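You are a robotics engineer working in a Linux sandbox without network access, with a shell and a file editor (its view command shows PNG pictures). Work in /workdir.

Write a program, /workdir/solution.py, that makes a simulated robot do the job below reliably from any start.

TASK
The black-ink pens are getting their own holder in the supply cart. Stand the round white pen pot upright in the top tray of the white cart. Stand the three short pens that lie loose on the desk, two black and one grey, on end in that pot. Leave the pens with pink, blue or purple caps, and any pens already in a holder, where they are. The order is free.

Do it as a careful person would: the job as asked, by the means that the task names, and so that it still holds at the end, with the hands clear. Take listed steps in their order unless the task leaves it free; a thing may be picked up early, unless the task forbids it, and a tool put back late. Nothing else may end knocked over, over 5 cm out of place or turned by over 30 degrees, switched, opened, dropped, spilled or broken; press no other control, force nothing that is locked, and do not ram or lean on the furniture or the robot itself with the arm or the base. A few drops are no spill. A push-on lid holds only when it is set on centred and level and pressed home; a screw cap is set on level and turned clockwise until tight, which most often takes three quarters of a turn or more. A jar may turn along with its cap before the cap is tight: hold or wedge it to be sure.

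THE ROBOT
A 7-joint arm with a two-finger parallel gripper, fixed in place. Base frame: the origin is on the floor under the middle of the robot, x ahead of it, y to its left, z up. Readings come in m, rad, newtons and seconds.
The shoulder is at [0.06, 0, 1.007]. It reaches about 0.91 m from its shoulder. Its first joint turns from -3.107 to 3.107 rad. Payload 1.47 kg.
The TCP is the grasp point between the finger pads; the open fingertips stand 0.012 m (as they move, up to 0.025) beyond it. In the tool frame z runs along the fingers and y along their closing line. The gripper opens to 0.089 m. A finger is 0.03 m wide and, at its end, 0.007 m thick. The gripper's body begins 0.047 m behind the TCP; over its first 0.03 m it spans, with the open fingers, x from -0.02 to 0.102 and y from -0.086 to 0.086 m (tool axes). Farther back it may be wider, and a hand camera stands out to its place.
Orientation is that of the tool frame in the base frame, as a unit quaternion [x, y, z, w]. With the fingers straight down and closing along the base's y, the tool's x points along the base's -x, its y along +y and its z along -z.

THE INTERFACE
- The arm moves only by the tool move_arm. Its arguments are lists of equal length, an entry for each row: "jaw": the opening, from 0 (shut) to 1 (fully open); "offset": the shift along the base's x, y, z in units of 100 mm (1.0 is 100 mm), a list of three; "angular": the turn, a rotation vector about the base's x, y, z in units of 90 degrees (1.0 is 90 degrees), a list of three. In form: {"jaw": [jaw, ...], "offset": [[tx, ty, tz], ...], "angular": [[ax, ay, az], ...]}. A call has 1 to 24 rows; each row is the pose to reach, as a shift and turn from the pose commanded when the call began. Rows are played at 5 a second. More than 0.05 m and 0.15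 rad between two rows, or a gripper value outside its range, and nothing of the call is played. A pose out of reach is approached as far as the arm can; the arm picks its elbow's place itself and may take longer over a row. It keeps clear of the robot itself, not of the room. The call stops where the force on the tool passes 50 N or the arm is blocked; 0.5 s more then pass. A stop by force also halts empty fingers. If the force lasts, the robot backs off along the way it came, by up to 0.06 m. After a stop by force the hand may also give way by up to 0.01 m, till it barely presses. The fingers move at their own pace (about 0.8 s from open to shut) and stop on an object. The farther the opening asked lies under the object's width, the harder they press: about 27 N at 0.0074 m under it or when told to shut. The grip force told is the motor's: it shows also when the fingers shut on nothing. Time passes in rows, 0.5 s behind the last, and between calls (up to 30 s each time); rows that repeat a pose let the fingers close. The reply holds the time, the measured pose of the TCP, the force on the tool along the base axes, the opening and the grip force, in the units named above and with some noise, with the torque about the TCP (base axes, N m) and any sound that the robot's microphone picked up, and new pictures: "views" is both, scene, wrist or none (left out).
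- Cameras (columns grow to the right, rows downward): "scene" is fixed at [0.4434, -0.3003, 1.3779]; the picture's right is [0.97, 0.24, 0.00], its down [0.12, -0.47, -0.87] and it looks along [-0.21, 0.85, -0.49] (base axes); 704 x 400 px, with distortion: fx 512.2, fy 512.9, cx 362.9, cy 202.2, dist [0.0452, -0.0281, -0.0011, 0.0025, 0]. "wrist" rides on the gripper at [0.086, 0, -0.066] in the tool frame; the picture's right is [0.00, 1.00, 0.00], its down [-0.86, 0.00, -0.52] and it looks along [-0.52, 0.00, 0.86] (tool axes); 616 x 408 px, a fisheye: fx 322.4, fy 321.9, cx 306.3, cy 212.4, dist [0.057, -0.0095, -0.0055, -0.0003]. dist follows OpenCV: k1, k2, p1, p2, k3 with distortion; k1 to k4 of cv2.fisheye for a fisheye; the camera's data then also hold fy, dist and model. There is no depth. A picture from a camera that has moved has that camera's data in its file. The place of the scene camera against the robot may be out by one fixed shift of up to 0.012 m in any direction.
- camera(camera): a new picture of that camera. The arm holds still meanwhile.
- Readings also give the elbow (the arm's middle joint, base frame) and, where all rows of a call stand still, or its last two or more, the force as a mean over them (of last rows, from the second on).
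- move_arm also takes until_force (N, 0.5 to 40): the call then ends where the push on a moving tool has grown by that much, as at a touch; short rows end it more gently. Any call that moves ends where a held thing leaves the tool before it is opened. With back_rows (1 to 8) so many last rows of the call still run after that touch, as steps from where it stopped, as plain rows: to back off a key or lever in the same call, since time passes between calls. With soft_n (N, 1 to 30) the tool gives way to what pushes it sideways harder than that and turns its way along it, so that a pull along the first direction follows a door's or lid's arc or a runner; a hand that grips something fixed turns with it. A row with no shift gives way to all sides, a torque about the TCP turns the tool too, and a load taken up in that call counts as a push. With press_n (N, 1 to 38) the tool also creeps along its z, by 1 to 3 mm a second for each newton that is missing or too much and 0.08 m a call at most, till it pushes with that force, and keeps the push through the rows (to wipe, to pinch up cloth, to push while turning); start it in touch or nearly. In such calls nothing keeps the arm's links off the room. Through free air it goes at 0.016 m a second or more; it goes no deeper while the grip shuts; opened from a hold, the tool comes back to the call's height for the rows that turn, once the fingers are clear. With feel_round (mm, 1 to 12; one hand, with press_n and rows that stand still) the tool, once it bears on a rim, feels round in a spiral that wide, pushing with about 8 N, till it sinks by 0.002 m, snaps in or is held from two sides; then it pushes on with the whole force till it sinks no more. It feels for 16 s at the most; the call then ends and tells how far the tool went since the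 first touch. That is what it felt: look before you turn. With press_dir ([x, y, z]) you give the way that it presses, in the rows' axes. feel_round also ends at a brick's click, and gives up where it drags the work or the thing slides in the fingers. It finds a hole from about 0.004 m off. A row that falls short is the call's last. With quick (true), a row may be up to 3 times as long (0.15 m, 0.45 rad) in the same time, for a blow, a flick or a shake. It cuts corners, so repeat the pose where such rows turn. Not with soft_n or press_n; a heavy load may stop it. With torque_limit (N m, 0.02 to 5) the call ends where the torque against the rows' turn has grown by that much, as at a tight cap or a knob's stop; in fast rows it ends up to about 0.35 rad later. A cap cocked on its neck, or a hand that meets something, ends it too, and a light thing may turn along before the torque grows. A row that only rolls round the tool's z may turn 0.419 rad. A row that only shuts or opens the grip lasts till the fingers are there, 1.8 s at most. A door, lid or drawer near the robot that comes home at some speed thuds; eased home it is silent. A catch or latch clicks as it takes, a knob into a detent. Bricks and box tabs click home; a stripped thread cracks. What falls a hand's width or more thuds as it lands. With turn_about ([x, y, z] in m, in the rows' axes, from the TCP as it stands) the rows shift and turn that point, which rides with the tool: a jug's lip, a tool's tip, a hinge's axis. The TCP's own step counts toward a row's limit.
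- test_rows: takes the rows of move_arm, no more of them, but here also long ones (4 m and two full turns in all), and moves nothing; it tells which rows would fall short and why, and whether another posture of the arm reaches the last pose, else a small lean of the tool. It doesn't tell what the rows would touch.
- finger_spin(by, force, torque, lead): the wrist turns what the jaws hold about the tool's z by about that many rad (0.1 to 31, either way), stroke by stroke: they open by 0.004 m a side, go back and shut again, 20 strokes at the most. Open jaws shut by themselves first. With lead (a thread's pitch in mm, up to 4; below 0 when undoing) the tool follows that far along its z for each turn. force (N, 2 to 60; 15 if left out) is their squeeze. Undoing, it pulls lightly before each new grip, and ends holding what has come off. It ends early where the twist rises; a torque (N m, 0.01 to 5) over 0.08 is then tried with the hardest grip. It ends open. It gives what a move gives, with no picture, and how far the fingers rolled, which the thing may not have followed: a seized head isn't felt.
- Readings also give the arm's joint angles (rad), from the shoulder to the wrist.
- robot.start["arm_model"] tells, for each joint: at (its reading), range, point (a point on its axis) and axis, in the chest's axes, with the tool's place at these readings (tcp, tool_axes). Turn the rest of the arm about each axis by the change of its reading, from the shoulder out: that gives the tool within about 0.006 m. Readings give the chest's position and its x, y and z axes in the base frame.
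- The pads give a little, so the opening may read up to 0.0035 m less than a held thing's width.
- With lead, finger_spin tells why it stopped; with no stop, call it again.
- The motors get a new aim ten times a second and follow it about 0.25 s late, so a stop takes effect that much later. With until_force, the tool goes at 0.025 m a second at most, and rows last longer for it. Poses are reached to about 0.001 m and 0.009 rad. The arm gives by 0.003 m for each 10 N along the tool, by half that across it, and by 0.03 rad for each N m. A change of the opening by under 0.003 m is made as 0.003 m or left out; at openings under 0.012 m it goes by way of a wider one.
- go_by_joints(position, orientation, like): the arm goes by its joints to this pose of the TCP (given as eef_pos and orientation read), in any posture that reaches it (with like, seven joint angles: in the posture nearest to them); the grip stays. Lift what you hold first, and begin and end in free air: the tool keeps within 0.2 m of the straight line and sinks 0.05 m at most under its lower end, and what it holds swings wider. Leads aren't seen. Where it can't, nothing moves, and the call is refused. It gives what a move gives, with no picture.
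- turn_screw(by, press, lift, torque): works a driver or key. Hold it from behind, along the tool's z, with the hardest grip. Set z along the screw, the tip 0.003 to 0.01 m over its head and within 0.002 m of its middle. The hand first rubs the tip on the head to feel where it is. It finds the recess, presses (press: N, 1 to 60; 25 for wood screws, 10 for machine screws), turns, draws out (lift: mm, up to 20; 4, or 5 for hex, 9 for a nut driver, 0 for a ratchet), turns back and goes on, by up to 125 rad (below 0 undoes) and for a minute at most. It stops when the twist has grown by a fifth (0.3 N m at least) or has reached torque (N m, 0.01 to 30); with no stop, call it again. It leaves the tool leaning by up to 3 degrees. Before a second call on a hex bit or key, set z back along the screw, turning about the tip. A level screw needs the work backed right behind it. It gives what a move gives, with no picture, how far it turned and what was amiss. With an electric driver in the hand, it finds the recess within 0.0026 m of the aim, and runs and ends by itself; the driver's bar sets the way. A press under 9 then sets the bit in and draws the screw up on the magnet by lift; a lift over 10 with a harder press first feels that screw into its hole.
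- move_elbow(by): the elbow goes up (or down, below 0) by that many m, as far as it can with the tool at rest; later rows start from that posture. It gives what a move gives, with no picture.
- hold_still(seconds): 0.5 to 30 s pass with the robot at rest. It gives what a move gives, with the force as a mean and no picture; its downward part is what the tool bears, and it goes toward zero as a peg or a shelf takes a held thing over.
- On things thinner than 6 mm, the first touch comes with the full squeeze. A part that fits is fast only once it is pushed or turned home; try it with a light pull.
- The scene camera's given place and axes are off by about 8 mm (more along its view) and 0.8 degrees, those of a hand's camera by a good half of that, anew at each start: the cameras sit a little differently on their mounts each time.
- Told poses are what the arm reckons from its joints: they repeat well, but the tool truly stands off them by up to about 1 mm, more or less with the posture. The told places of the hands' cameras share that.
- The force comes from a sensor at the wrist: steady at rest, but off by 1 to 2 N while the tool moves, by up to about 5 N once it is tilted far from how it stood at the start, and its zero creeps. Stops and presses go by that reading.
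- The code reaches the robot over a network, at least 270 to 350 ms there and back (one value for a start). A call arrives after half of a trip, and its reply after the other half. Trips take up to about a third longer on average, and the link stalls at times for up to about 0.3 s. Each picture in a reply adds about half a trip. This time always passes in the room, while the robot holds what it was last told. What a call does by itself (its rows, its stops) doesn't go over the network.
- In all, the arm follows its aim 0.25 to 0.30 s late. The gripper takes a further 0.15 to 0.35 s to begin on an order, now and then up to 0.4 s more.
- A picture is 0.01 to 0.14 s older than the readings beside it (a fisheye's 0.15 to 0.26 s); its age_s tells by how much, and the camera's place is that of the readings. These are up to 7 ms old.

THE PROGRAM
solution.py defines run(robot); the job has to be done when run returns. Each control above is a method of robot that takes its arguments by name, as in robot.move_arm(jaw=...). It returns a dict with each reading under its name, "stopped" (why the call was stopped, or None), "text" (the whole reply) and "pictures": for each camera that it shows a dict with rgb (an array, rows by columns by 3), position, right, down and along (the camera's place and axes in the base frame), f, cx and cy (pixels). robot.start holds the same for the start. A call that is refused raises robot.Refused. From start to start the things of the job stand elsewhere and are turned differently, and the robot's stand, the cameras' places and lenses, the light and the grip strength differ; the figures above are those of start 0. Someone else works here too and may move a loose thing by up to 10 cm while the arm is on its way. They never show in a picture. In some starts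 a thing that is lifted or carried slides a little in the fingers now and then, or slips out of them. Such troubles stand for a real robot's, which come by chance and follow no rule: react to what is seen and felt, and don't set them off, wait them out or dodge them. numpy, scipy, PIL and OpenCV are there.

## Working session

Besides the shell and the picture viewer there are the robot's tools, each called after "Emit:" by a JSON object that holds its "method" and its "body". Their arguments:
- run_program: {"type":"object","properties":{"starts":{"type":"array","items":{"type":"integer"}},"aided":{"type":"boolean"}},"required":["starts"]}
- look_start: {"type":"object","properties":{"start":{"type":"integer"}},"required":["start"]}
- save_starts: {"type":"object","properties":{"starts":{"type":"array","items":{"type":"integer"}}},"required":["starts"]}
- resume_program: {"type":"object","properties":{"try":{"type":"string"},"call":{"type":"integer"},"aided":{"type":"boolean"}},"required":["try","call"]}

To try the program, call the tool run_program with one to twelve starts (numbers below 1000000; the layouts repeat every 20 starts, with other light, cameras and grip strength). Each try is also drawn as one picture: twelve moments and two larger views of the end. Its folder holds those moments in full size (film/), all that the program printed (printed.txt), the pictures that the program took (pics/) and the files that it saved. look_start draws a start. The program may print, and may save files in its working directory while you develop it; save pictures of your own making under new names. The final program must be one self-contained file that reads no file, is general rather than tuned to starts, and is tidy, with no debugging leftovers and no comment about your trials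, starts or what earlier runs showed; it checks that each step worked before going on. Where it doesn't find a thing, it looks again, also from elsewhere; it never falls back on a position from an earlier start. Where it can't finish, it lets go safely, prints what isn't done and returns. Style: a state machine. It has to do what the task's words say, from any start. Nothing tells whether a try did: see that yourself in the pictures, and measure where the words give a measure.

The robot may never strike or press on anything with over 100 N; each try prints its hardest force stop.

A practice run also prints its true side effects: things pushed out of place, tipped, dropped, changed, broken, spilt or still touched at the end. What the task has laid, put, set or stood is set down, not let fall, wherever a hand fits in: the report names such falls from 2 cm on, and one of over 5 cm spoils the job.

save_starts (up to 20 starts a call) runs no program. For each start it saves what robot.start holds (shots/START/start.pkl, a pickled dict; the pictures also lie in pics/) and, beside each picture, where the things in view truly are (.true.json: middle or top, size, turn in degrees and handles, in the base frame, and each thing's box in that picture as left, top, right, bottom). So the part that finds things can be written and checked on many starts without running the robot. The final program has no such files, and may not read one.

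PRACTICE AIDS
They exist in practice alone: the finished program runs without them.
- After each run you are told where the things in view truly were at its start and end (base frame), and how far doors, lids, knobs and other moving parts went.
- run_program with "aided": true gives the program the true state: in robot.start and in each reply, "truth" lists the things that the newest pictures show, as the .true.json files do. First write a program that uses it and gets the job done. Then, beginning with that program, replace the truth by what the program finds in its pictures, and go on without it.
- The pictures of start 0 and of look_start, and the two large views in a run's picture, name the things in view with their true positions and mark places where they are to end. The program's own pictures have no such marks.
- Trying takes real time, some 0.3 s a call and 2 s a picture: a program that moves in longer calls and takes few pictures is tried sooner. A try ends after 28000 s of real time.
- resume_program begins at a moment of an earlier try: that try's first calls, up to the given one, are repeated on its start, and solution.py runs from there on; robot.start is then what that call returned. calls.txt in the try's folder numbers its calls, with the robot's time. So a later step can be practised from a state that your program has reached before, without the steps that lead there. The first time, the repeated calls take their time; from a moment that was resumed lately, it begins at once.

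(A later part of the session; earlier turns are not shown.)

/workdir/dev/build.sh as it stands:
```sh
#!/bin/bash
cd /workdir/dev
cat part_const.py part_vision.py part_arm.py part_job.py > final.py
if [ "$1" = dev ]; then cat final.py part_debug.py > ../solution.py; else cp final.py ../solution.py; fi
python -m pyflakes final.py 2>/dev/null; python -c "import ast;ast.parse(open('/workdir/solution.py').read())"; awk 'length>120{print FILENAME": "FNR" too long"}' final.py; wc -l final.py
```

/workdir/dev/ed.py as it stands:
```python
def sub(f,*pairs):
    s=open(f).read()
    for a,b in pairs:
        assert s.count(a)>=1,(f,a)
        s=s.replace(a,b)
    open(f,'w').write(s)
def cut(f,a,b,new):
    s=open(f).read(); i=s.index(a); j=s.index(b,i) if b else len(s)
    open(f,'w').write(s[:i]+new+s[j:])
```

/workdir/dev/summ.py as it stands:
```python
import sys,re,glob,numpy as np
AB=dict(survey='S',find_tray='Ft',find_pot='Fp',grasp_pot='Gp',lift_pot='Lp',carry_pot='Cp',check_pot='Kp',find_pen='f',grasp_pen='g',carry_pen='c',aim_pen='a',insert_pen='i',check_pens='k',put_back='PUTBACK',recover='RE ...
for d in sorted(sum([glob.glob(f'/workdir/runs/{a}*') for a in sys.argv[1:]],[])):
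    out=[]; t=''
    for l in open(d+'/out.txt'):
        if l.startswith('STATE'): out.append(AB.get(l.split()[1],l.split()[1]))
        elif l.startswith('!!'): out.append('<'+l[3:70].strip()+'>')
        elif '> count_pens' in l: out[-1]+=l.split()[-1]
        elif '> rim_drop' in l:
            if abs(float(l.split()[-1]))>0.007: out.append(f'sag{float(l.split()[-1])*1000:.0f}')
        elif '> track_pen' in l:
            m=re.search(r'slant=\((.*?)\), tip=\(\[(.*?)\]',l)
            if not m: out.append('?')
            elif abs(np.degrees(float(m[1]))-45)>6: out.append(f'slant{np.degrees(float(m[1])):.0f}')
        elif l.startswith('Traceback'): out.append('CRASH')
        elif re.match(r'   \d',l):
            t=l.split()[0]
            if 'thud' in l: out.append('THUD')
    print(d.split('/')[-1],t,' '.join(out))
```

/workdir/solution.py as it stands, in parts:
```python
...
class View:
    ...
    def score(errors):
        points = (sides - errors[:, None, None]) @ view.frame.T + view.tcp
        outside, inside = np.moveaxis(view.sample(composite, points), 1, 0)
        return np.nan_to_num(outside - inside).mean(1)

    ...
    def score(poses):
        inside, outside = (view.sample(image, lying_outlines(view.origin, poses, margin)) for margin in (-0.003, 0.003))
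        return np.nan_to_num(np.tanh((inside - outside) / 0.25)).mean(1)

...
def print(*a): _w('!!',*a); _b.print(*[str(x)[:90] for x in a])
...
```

```bash
cd /workdir/runs && python ../dev/summ.py 035; sed -n '/STATE grasp_pot/,/STATE find_pen/p' 035_start409/out.txt | cut -c1-230; grep -l "left the tool" */printed.txt | tr '\n' ' '; grep -H "left the tool" */printed.txt | cut -c1-100
```

```text
035_start400 288.4 S Ft Fp Gp Lp Cp Kp f g c a i k1 f g c a slant36 i slant36 k2 f g c a i k3 <The pot stands in the top tray with the three pens in it.>
035_start401 295.9 S Ft Fp Gp Lp Cp Kp f g c a i k1 f g c a i slant38 k2 f g c a i k3 <The pot stands in the top tray with the three pens in it.>
035_start403 286.9 S Ft Fp Gp Lp Cp Kp f g c a i k1 f g c a slant33 i slant33 k2 f g c a i k3 <The pot stands in the top tray with the three pens in it.>
035_start408 295.3 S Ft Fp Gp Lp Cp Kp f g c a i k1 f g c a i k2 f g c a i k3 <The pot stands in the top tray with the three pens in it.>
035_start409 329.6 S Ft Fp Gp Lp Cp <CARRY_POT: stopped in row 4: the held thing left the tool; the comm> RECOVER Fp Gp Lp Cp Kp f g c a i k1 f g c a i k2 f g c a i k3 <The pot stands in the top tray with the three pens in it.>
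035_start411 320.0 S Ft Fp Gp Lp sag44 <The pot slid in the fingers; taking it anew.> PUTBACK Gp Lp Cp Kp f g c a i k1 f g c a i k2 f g c a i ? k3 <The pot stands in the top tray with the three pens in it.>
035_start413 304.7 S Ft Fp Gp Lp Cp Kp f g c a i k1 f g c a i k2 f g c a i k3 <The pot stands in the top tray with the three pens in it.>
035_start414 308.4 S Ft Fp Gp Lp Cp Kp f g c a i k1 f g c a i k2 f g c a i slant39 k3 <The pot stands in the top tray with the three pens in it.>
035_start415 298.8 S Ft Fp Gp Lp Cp Kp f g c a i k1 f g c a i k2 f g c a i k3 <The pot stands in the top tray with the three pens in it.>
035_start417 297.9 S Ft Fp Gp Lp Cp Kp f g c a i k1 f g c a i slant38 k2 f g c a i k3 <The pot stands in the top tray with the three pens in it.>
035_start418 293.7 S Ft Fp Gp Lp Cp Kp f g c a i k1 f g c a i k2 f g c a i k3 <The pot stands in the top tray with the three pens in it.>
035_start419 295.7 S Ft Fp Gp Lp Cp Kp f g c a i k1 f g c a i k2 f g c a i k3 <The pot stands in the top tray with the three pens in it.>
STATE grasp_pot
    > low_route 5 [([0.5701, 0.5271, 0.935 ]), ([0.2765, 0.4877, 0.935 ]), ([-0.0664,  0.4825,  0.935 ]), ([-0.0674,  0.5495,  0.935 ])]
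   32.1 [0.5556 0.512  0.8979] [46. 24.] F [0.6, 0.0, 0.3] op 0.0888 0.1 [ 0.78  0.62  0.02  1.53 -0.03  0.57  0.02]  
   33.2 [0.5556 0.5119 0.8984] [46. 24.] F [0.4, -0.1, 0.3] op 0.0888 0.0 [ 0.78  0.62  0.02  1.53 -0.03  0.57  0.02]  
    > find_pot_on_desk 6 Pot(rim=([0.5699, 0.5257, 0.858 ]), score=(0.82124114))
    > low_route 6 [([0.5699, 0.5257, 0.935 ]), ([0.2765, 0.4877, 0.935 ]), ([-0.0664,  0.4825,  0.935 ]), ([-0.0674,  0.5495,  0.935 ])]
   35.5 [0.565  0.5215 0.9016] [46.  8.] F [0.1, -0.2, 0.0] op 0.0888 0.0 [ 0.79  0.92  0.02  0.88 -0.02  1.2   0.02]  
   39.8 [0.5711 0.5261 0.8218] [46.  8.] F [0.3, -0.3, 0.3] op 0.0888 0.1 [ 0.79  1.03  0.03  0.93 -0.03  1.05  0.01]  
   42.3 [0.571  0.5261 0.822 ] [46.  8.] F [0.2, -0.2, 0.2] op 0.081 12.8 [ 0.79  1.03  0.03  0.93 -0.03  1.05  0.01]  
STATE lift_pot
   44.8 [0.5704 0.5264 0.899 ] [46.  8.] F [0.3, -0.4, -0.9] op 0.081 12.7 [ 0.78  0.97  0.03  0.81 -0.02  1.22  0.  ]  
   46.0 [0.5705 0.5263 0.8989] [46.  8.] F [0.3, -0.3, -1.0] op 0.081 12.5 [ 0.78  0.97  0.03  0.81 -0.02  1.22  0.  ]  
    > rim_drop 7 0.0020000000000000018
STATE carry_pot
    > low_route 7 [([0.5699, 0.5257, 0.935 ]), ([0.2765, 0.4877, 0.935 ]), ([-0.0664,  0.4825,  0.935 ]), ([-0.0674,  0.5495,  0.935 ])]
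   47.9 [0.464  0.5126 0.8986] [53.  8.] F [0.0, -0.2, -0.1] op 0.077 0.1 [ 0.84  0.58  0.08  1.48 -0.05  0.94  0.01] stopped in row 4: the held thing left the tool; the commanded pose is  
!! CARRY_POT: stopped in row 4: the held thing left the tool; the commanded pose is now the measured one
STATE recover
   49.0 [0.4641 0.5126 0.8985] [53.  8.] F [0.3, -0.3, 0.0] op 0.077 0.0 [ 0.84  0.58  0.08  1.48 -0.05  0.95  0.01]  
   51.3 [0.464  0.5126 0.8986] [53.  8.] F [0.4, -0.1, 0.0] op 0.0873 0.1 [ 0.84  0.58  0.08  1.48 -0.05  0.95  0.01]  
   52.8 [0.464  0.5128 0.9201] [53.  8.] F [0.4, -0.4, -0.2] op 0.0869 0.0 [ 0.84  0.56  0.08  1.45 -0.05  1.    0.01]  
   54.9 [0.4309 0.4708 1.0502] [53.  8.] F [0.4, -0.1, 0.1] op 0.0873 0.0 [ 0.82  0.31  0.1   1.45 -0.03  1.25 -0.  ]  
   56.3 [0.431  0.4708 1.0497] [53.  8.] F [0.4, -0.4, -0.3] op 0.0869 0.0 [ 0.82  0.31  0.1   1.45 -0.03  1.25 -0.  ]  
STATE find_pot
   58.4 [0.4316 0.4709 1.1002] [52. 42.] F [0.4, -0.1, 0.4] op 0.0869 0.0 [ 0.8  -0.06  0.1   2.05  0.02  0.42 -0.02]  
   59.5 [0.4317 0.4712 1.1004] [52. 42.] F [0.3, -0.3, 0.4] op 0.0869 0.2 [ 0.8  -0.06  0.1   2.05  0.02  0.42 -0.02]  
    > find_pot_on_desk 9 Pot(rim=([0.5682, 0.5145, 0.858 ]), score=(0.62461984))
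    > find_pot_in_tray 9 None
    > mount_error 9 [ 0.0005  0.     -0.0003]
STATE grasp_pot
    > low_route 9 [([0.5682, 0.5145, 0.935 ]), ([0.2765, 0.4877, 0.935 ]), ([-0.0664,  0.4825,  0.935 ]), ([-0.0674,  0.5495,  0.935 ])]
   63.7 [0.5534 0.4993 0.8973] [45. 24.] F [0.4, -0.8, -0.5] op 0.0869 0.0 [ 0.81  0.59 -0.02  1.58  0.01  0.56 -0.01]  
   64.8 [0.5531 0.4995 0.8978] [46. 24.] F [0.4, -0.1, 0.1] op 0.0873 0.1 [ 0.81  0.59 -0.02  1.58  0.01  0.55 -0.01]  
    > find_pot_on_desk 10 Pot(rim=([0.5682, 0.5122, 0.858 ]), score=(0.81460124))
    > low_route 10 [([0.5682, 0.5122, 0.935 ]), ([0.2765, 0.4877, 0.935 ]), ([-0.0664,  0.4825,  0.935 ]), ([-0.0674,  0.5495,  0.935 ])]
   67.2 [0.566  0.5097 0.9019] [45.  4.] F [0.7, -0.2, 0.0] op 0.0869 0.0 [ 0.79  0.99 -0.02  0.76  0.02  1.32 -0.  ]  
   71.7 [0.5682 0.5129 0.8221] [45.  4.] F [0.3, -0.2, 0.4] op 0.0869 0.1 [ 0.8   1.06 -0.01  0.86  0.01  1.16  0.  ]  
   73.6 [0.5684 0.5128 0.8223] [45.  4.] F [0.8, -0.5, 0.2] op 0.0799 10.3 [ 0.8   1.06 -0.01  0.86  0.01  1.16  0.  ]  
STATE lift_pot
   76.1 [0.5684 0.5137 0.899 ] [45.  4.] F [0.5, 0.0, -0.5] op 0.0799 9.8 [ 0.8   1.05 -0.01  0.65  0.    1.37  0.  ]  
   77.2 [0.5684 0.5136 0.8991] [45.  4.] F [0.4, -0.1, -0.7] op 0.0799 10.1 [ 0.8   1.05 -0.01  0.65  0.    1.37  0.  ]  
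    > rim_drop 11 0.0020000000000000018
STATE carry_pot
    > low_route 11 [([0.5682, 0.5122, 0.935 ]), ([0.2765, 0.4877, 0.935 ]), ([-0.0664,  0.4825,  0.935 ]), ([-0.0674,  0.5495,  0.935 ])]
   83.2 [-0.0666  0.5273  0.8989] [104.   4.] F [0.5, 0.1, -1.0] op 0.0799 10.6 [ 1.4   0.28  0.44  1.93 -0.15  0.89  0.1 ]  
   84.4 [-0.0679  0.5504  0.8992] [103.   4.] F [0.2, -0.3, -0.5] op 0.0799 10.3 [ 1.42  0.36  0.42  1.82 -0.18  0.93  0.12]  
   86.5 [-0.0682  0.5501  0.8096] [103.   4.] F [0.6, -0.4, -0.8] op 0.0799 10.4 [ 1.45  0.5   0.38  1.9  -0.27  0.72  0.18]  
   89.7 [-0.0673  0.5502  0.7621] [103.   4.] F [0.2, 0.0, -0.4] op 0.0799 9.7 [ 1.47  0.6   0.35  1.91 -0.33  0.62  0.22]  
   91.7 [-0.068   0.5504  0.7556] [103.   4.] F [0.3, -0.5, 0.2] op 0.0799 9.8 [ 1.48  0.61  0.34  1.91 -0.34  0.61  0.22] stopped in row 6: the force on the tool changed by as much as was aske 
   93.7 [-0.068   0.5504  0.7556] [103.   4.] F [0.4, -0.2, -0.1] op 0.0888 0.0 [ 1.48  0.61  0.34  1.91 -0.34  0.61  0.22]  
   95.9 [-0.0674  0.5469  0.8356] [103.   4.] F [0.2, -0.1, 0.3] op 0.0888 0.2 [ 1.42  0.45  0.41  1.9  -0.25  0.77  0.17]  
STATE check_pot
   97.1 [-0.0673  0.5466  0.8354] [103.   4.] F [0.1, 0.1, 0.2] op 0.0888 0.0 [ 1.42  0.45  0.41  1.9  -0.25  0.77  0.17]  
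    > find_pot_in_tray 12 Pot(rim=([-0.0701,  0.5513,  0.79  ]), score=(0.79263014))
STATE find_pen
003_start0/printed.txt 006_start0/printed.txt 006_start11/printed.txt 007_start12/printed.txt 007_start14/printed.txt 010_start27/printed.txt 010_start31/printed.txt 011_start14/printed.txt 012_start11/printed.txt 012_start31/printed.txt 013_start12/printed.txt 014_start0/printed.txt 014_start11/printed.txt 014_start14/printed.txt 014_start27/printed.txt 014_start31/printed.txt 015_start0/printed.txt 015_start11/printed.txt 015_start27/printed.txt 018_start0/printed.txt 018_start11/printed.txt 018_start12/printed.txt 018_start14/printed.txt 018_start27/printed.txt 018_start31/printed.txt 019_start40/printed.txt 019_start50/printed.txt 021_start52/printed.txt 021_start55/printed.txt 022_start1008/printed.txt 022_start27/printed.txt 022_start31/printed.txt 023_start83/printed.txt 025_start112/printed.txt 025_start113/printed.txt 025_start220/printed.txt 026_start302/printed.txt 026_start309/printed.txt 033_start309/printed.txt 035_start409/printed.txt 003_start0/printed.txt:down 30.1 [-0.0597, 0.6006, 0.8469] e [ 0.3  0.6 48.9] F [-0.3, -0.3, -0.3] o
006_start0/printed.txt:CARRY_POT: stopped in row 7: the held thing left the tool; the commanded pose
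006_start11/printed.txt:LIFT_POT: stopped in row 5: the held thing left the tool; the commanded pose
007_start12/printed.txt:CARRY_POT: stopped in row 12: the held thing left the tool; the commanded po
007_start14/printed.txt:CARRY_POT: stopped in row 1: the held thing left the tool; the commanded pos
010_start27/printed.txt:LIFT_POT: stopped in row 5: the held thing left the tool; the commanded pose
010_start31/printed.txt:CARRY_POT: stopped in row 21: the held thing left the tool; the commanded po
011_start14/printed.txt:CARRY_POT: stopped in row 5: the held thing left the tool; the commanded pos
012_start11/printed.txt:LIFT_POT: stopped in row 5: the held thing left the tool; the commanded pose
012_start11/printed.txt:PUT_BACK: stopped in row 5: the held thing left the tool; the commanded pose
012_start31/printed.txt:LIFT_POT: stopped in row 6: the held thing left the tool; the commanded pose
012_start31/printed.txt:LIFT_POT: stopped in row 5: the held thing left the tool; the commanded pose
013_start12/printed.txt:CARRY_POT: stopped in row 17: the held thing left the tool; the commanded po
014_start0/printed.txt:PUT_BACK: stopped in row 7: the held thing left the tool; the commanded pose 
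014_start11/printed.txt:LIFT_POT: stopped in row 6: the held thing left the tool; the commanded pose
014_start14/printed.txt:PUT_BACK: stopped in row 5: the held thing left the tool; the commanded pose
014_start27/printed.txt:LIFT_POT: stopped in row 5: the held thing left the tool; the commanded pose
014_start31/printed.txt:PUT_BACK: stopped in row 3: the held thing left the tool; the commanded pose
015_start0/printed.txt:PUT_BACK: stopped in row 5: the held thing left the tool; the commanded pose 
015_start11/printed.txt:LIFT_POT: stopped in row 5: the held thing left the tool; the commanded pose
015_start27/printed.txt:LIFT_POT: stopped in row 8: the held thing left the tool; the commanded pose
015_start27/printed.txt:LIFT_POT: stopped in row 8: the held thing left the tool; the commanded pose
018_start0/printed.txt:LIFT_POT: stopped in row 6: the held thing left the tool; the commanded pose 
018_start11/printed.txt:PUT_BACK: stopped in row 5: the held thing left the tool; the commanded pose
018_start12/printed.txt:LIFT_POT: stopped in row 8: the held thing left the tool; the commanded pose
018_start12/printed.txt:PUT_BACK: stopped in row 7: the held thing left the tool; the commanded pose
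018_start12/printed.txt:LIFT_POT: stopped in row 5: the held thing left the tool; the commanded pose
018_start12/printed.txt:PUT_BACK: stopped in row 5: the held thing left the tool; the commanded pose
018_start12/printed.txt:LIFT_POT: stopped in row 8: the held thing left the tool; the commanded pose
018_start14/printed.txt:PUT_BACK: stopped in row 5: the held thing left the tool; the commanded pose
018_start14/printed.txt:LIFT_POT: stopped in row 8: the held thing left the tool; the commanded pose
018_start14/printed.txt:LIFT_POT: stopped in row 7: the held thing left the tool; the commanded pose
018_start14/printed.txt:LIFT_POT: stopped in row 7: the held thing left the tool; the commanded pose
018_start27/printed.txt:PUT_BACK: stopped in row 7: the held thing left the tool; the commanded pose
018_start27/printed.txt:PUT_BACK: stopped in row 5: the held thing left the tool; the commanded pose
018_start31/printed.txt:LIFT_POT: stopped in row 6: the held thing left the tool; the commanded pose
019_start40/printed.txt:CARRY_POT: stopped in row 4: the held thing left the tool; the commanded pos
019_start50/printed.txt:LIFT_POT: stopped in row 4: the held thing left the tool; the commanded pose
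021_start52/printed.txt:LIFT_POT: stopped in row 6: the held thing left the tool; the commanded pose
021_start55/printed.txt:CARRY_POT: stopped in row 4: the held thing left the tool; the commanded pos
022_start1008/printed.txt:CARRY_POT: stopped in row 5: the held thing left the tool; the commanded p
022_start27/printed.txt:LIFT_POT: stopped in row 8: the held thing left the tool; the commanded pose
022_start31/printed.txt:LIFT_POT: stopped in row 8: the held thing left the tool; the commanded pose
023_start83/printed.txt:CARRY_POT: stopped in row 6: the held thing left the tool; the commanded pos
025_start112/printed.txt:CARRY_POT: stopped in row 21: the held thing left the tool; the commanded p
025_start113/printed.txt:CARRY_POT: stopped in row 6: the held thing left the tool; the commanded po
025_start220/printed.txt:LIFT_POT: stopped in row 8: the held thing left the tool; the commanded pos
026_start302/printed.txt:CARRY_POT: stopped in row 21: the held thing left the tool; the commanded p
026_start309/printed.txt:CARRY_POT: stopped in row 6: the held thing left the tool; the commanded po
033_start309/printed.txt:CARRY_POT: stopped in row 4: the held thing left the tool; the commanded po
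035_start409/printed.txt:CARRY_POT: stopped in row 4: the held thing left the tool; the commanded po
```

```bash
cd /workdir/runs && cat 0{19,21,23,24,25,26,35}_*/printed.txt | cut -c1-70 | sed 's/row [0-9]*/row N/' | sort | uniq -c | sort -rn; cd ../dev && ./build.sh && python -m pyflakes ../solution.py; grep -nE "open\(|pickle|truth|DEV|debug|TODO|start [0-9]|trial|earlier" ../solution.py; python - <<'E'
import re,ast
s=open('/workdir/solution.py').read()
t=ast.parse(s)
names=[n.name for n in ast.walk(t) if isinstance(n,(ast.FunctionDef,ast.ClassDef))]+[x.id for n in t.body if isinstance(n,ast.Assign) for x in n.targets if isinstance(x,ast.Name)]
for n in names:
    if len(re.findall(r'\b'+n+r'\b',s,re.I))<2: print('unused',n)
E
cp ../solution.py solution_036.py; sed -n '/^# -* the job/,/def lift_pot/p' ../solution.py | sed -n '90,215p'
```

```text
     78 The pot stands in the top tray with the three pens in it.
     13 GRASP_POT: the arm fell short of its aim
      8 The pot slid in the fingers; taking it anew.
      6 The pot does not stand in the tray.
      6 CARRY_POT: stopped in row N: the held thing left the tool; the command
      6 3 of the 3 pens do not stand in the pot.
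      3 Not finished: the pot, standing upright, was not found.
      3 LIFT_POT: stopped in row N: the held thing left the tool; the commande
      2 CARRY_POT: stopped in row N: the held thing left the tool; the comman
      1 SURVEY: the arm fell short of its aim
      1 Not finished: the step GRASP_POT keeps failing.
      1 Not finished: the step FIND_POT keeps failing.
      1 Not finished: the cart's top tray was not found.
1141 final.py
117:        trials = best + lattice(*map(steps, halves, sizes)).reshape(-1, 3)
118:        scores = np.concatenate([score(batch) for batch in np.array_split(trials, len(trials) // 400 + 1)])
119:        best = trials[scores.argmax()]
        if tray:
            self.tray_bearing = azimuth(tray.centre)
        if pot:
            self.pot_bearing = azimuth(pot.rim)
        return State.FIND_TRAY

    def find_tray(self):
        self.tray = self.search("the cart's top tray", find_top_tray, self.tray_bearing, TRAY_VANTAGES)
        self.tray_bearing = azimuth(self.tray.centre)
        if abs(wrap(self.tray_bearing - azimuth(self.arm.tcp))) > deg(10):
            return State.FIND_TRAY
        self.space = free_space(self.views[-1], self.tray)
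        if self.space.room < POT_RADIUS + 0.02:
            raise Impossible("the tray has no room for the pot")
        return State.FIND_POT

    # ---- the pot

    def see_pot(self, view):
        return best_of([find_pot_on_desk(view), find_pot_in_tray(view, self.tray)], 0.4)

    def find_pot(self):
        try:
            self.pot = self.search("the pot", self.see_pot, self.pot_bearing, POT_VANTAGES)
        except Impossible:
            if self.taken_from is None:
                raise
            return State.RIGHT_POT
        self.pot_bearing = azimuth(self.pot.rim)
        if in_tray(self.tray, self.pot.rim):
            return State.CHECK_POT
        self.pen_bearing = self.pot_bearing
        self.calibrate()
        return State.GRASP_POT

    @staticmethod
    def round_pot(rim, tilt):
        """The pose with the pads as far down the pot's sides as the palm allows."""
        heading, depth = azimuth(rim), min(0.036, 0.041 * np.cos(tilt) ** 2)
        return Pose(rim - depth * UP + 0.009 * np.sin(tilt) * towards(heading), heading, tilt)

    def pot_tilt(self):
        """The most upright tilt of the hand at which the arm can take, lift and carry the pot."""
        rims = [self.pot.rim, *low_route(self.pot.rim, self.tray, self.space)]
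        for tilt in deg(np.arange(0, 61, 4)):
            if self.arm.kinematics.reaches(*(self.round_pot(rim, tilt) for rim in rims), elbow_bend=0.55):
                break
        return tilt

    @staticmethod
    def standoff(grasp):
        return shifted(grasp, 0.02 * UP - 0.06 * hand_frame(grasp.heading, grasp.tilt)[:, 2])

    def take_pot(self, grasp):
        """Tells whether the fingers came down round the pot and hold it; if not, they draw back."""
        arm = self.arm
        arm.line(self.standoff(grasp))
        arm.line(grasp, 0.005, until_force=4)
        taken = arm.tcp[2] < grasp.tcp[2] + 0.006 and arm.take(POT_RADIUS, POT_JAW)
        if not taken:
            self.release_pot()
        return taken

    def grasp_pot(self):
        arm, aimed = self.arm, self.pot.rim
        arm.line(self.standoff(self.round_pot(within(FULL_STRETCH, aimed), max(self.pot_tilt(), deg(24)))))
        view = arm.look()
        self.pot = find_pot_on_desk(view) or best_of([fit_pot(view, aimed)], 0.3)  # in shade the rim is faint
        if not self.pot:
            return State.FIND_POT
        if gap(self.pot.rim, aimed) > 0.012:
            return State.GRASP_POT
        if gap(self.pot.rim, SHOULDER) > POT_REACH:
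            return State.FETCH_POT
        if not self.take_pot(self.round_pot(self.pot.rim, self.pot_tilt())):
            return State.GRASP_POT
        self.taken_at, self.taken_from = arm.pose, self.pot.rim
        self.rim_in_hand = (self.pot.rim - arm.tcp) @ arm.frame
        return State.LIFT_POT

    def fetch_pot(self):
        """Nips the near half of a far pot with the fingertips and slides it within reach."""
        arm, rim = self.arm, self.pot.rim
        radius = min(gap(rim, SHOULDER) - 0.008, FULL_STRETCH)
        short = max(gap(rim, SHOULDER) - radius - 0.02, 0)  # from the fingertips to the pot's axis
        if short > 0.7 * POT_RADIUS:
            raise Impossible("the pot stands out of reach")
        nip = Pose(within(radius, rim - 0.025 * UP), azimuth(rim), deg(60))
        arm.line(self.standoff(nip))
        arm.line(nip, 0.005, until_force=4)
        arm.grip(POT_JAW * np.sqrt(1 - (short / POT_RADIUS) ** 2))
        self.pot = self.pot._replace(rim=within(POT_REACH - 0.015, rim))
        arm.shift(self.pot.rim - rim, 0.005, until_force=8)
        self.release_pot()
        return State.GRASP_POT

    @staticmethod
    def by_mouth(centre, way):
        """The pose with the pads on the sides of a lying pot, at the end that points this way."""
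        return placing(MOUTH_IN_HAND, centre + POT_HEIGHT / 2 * towards(way), way, deg(-20))

    def right_pot(self):
        """Takes the tipped pot by its mouth, in such a way that putting it back stands it up."""
        arm = self.arm
        lying = self.search("the pot", lambda view: find_lying_pot(view, self.tray), self.pot_bearing, POT_VANTAGES)
        self.pot_bearing = azimuth(lying.centre)
        for way in (lying.angle, lying.angle + np.pi):
            aimed = self.by_mouth(lying.centre, way)
            if in_tray(self.tray, aimed.tcp) or not arm.kinematics.reaches(aimed, shifted(aimed, 0.12 * UP)):
                continue
            arm.rise()
            arm.travel(shifted(aimed, 0.12 * UP))
            arm.line(self.standoff(aimed))
            view = arm.look()
            near = fit_lying_pot(view, lying.centre, way, 0.2)
            if near.score < 0.5:
                return State.RIGHT_POT
            if shows_mouth(view, near):
                if not self.take_pot(self.by_mouth(near.centre, near.angle)):
                    return State.RIGHT_POT
                self.rim_in_hand = MOUTH_IN_HAND
                self.taken_at = placing(self.rim_in_hand, self.taken_from, azimuth(self.taken_from), deg(70))
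                return State.PUT_BACK
        raise Impossible("the pot has tipped over and its mouth is out of reach")
    def lift_pot(self):
python3.13: No module named pyflakes
```

```bash
cd /workdir/dev && sed -i 's/\btrials\b/tries/g; s/\btries\b/candidates/g' part_const.py && python - <<'E'
from ed import *
sub('part_const.py',("""        scores = np.concatenate([score(batch) for batch in np.array_split(candidates, len(candidates) // 400 + 1)])
""","""        scores = np.concatenate([*map(score, np.array_split(candidates, len(candidates) // 400 + 1))])
"""))
E
./build.sh && sed -n '/^def climb/,/^def hand_frame/p' ../solution.py && python - <<'E'
import symtable,builtins,sys
sys.path.insert(0,'/workdir')
import solution
s=open('/workdir/solution.py').read()
def walk(t):
    for x in t.get_symbols():
        if x.is_global() and x.is_referenced() and not hasattr(solution,x.get_name()) and not hasattr(builtins,x.get_name()): print('undefined',t.get_name(),x.get_name())
        if t.get_type()=='function' and x.is_local() and not x.is_referenced() and not x.is_parameter() and x.get_name()!='_' and not any(x.get_name() in [y.get_name() for y in c.get_symbols()] for c in t.get_children()): print('unused local',t.get_name(),x.get_name())
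    for c in t.get_children(): walk(c)
walk(symtable.symtable(s,'s','exec'))
print([st.name for st in solution.State if not hasattr(solution.Job,st.name.lower())])
E
rm -rf /workdir/__pycache__; cp ../solution.py solution_036.py
```

```text
1141 final.py
def climb(score, start, stages):
    """Coarse-to-fine grid search in three numbers; a stage is (half widths, step sizes)."""
    best = np.array(start, float)
    for halves, sizes in stages:
        candidates = best + lattice(*map(steps, halves, sizes)).reshape(-1, 3)
        scores = np.concatenate([*map(score, np.array_split(candidates, len(candidates) // 400 + 1))])
        best = candidates[scores.argmax()]
    return best, scores.max()


def hand_frame(heading, tilt):
undefined top along
undefined top side
undefined top end
undefined top margin
unused local pot_candidates grid
unused local find_lying_pot grid
unused local find_top_tray grid
unused local find_top_tray turn
unused local find_top_tray busy
unused local find_top_tray opening
unused local find_top_tray fit
['DONE']
```

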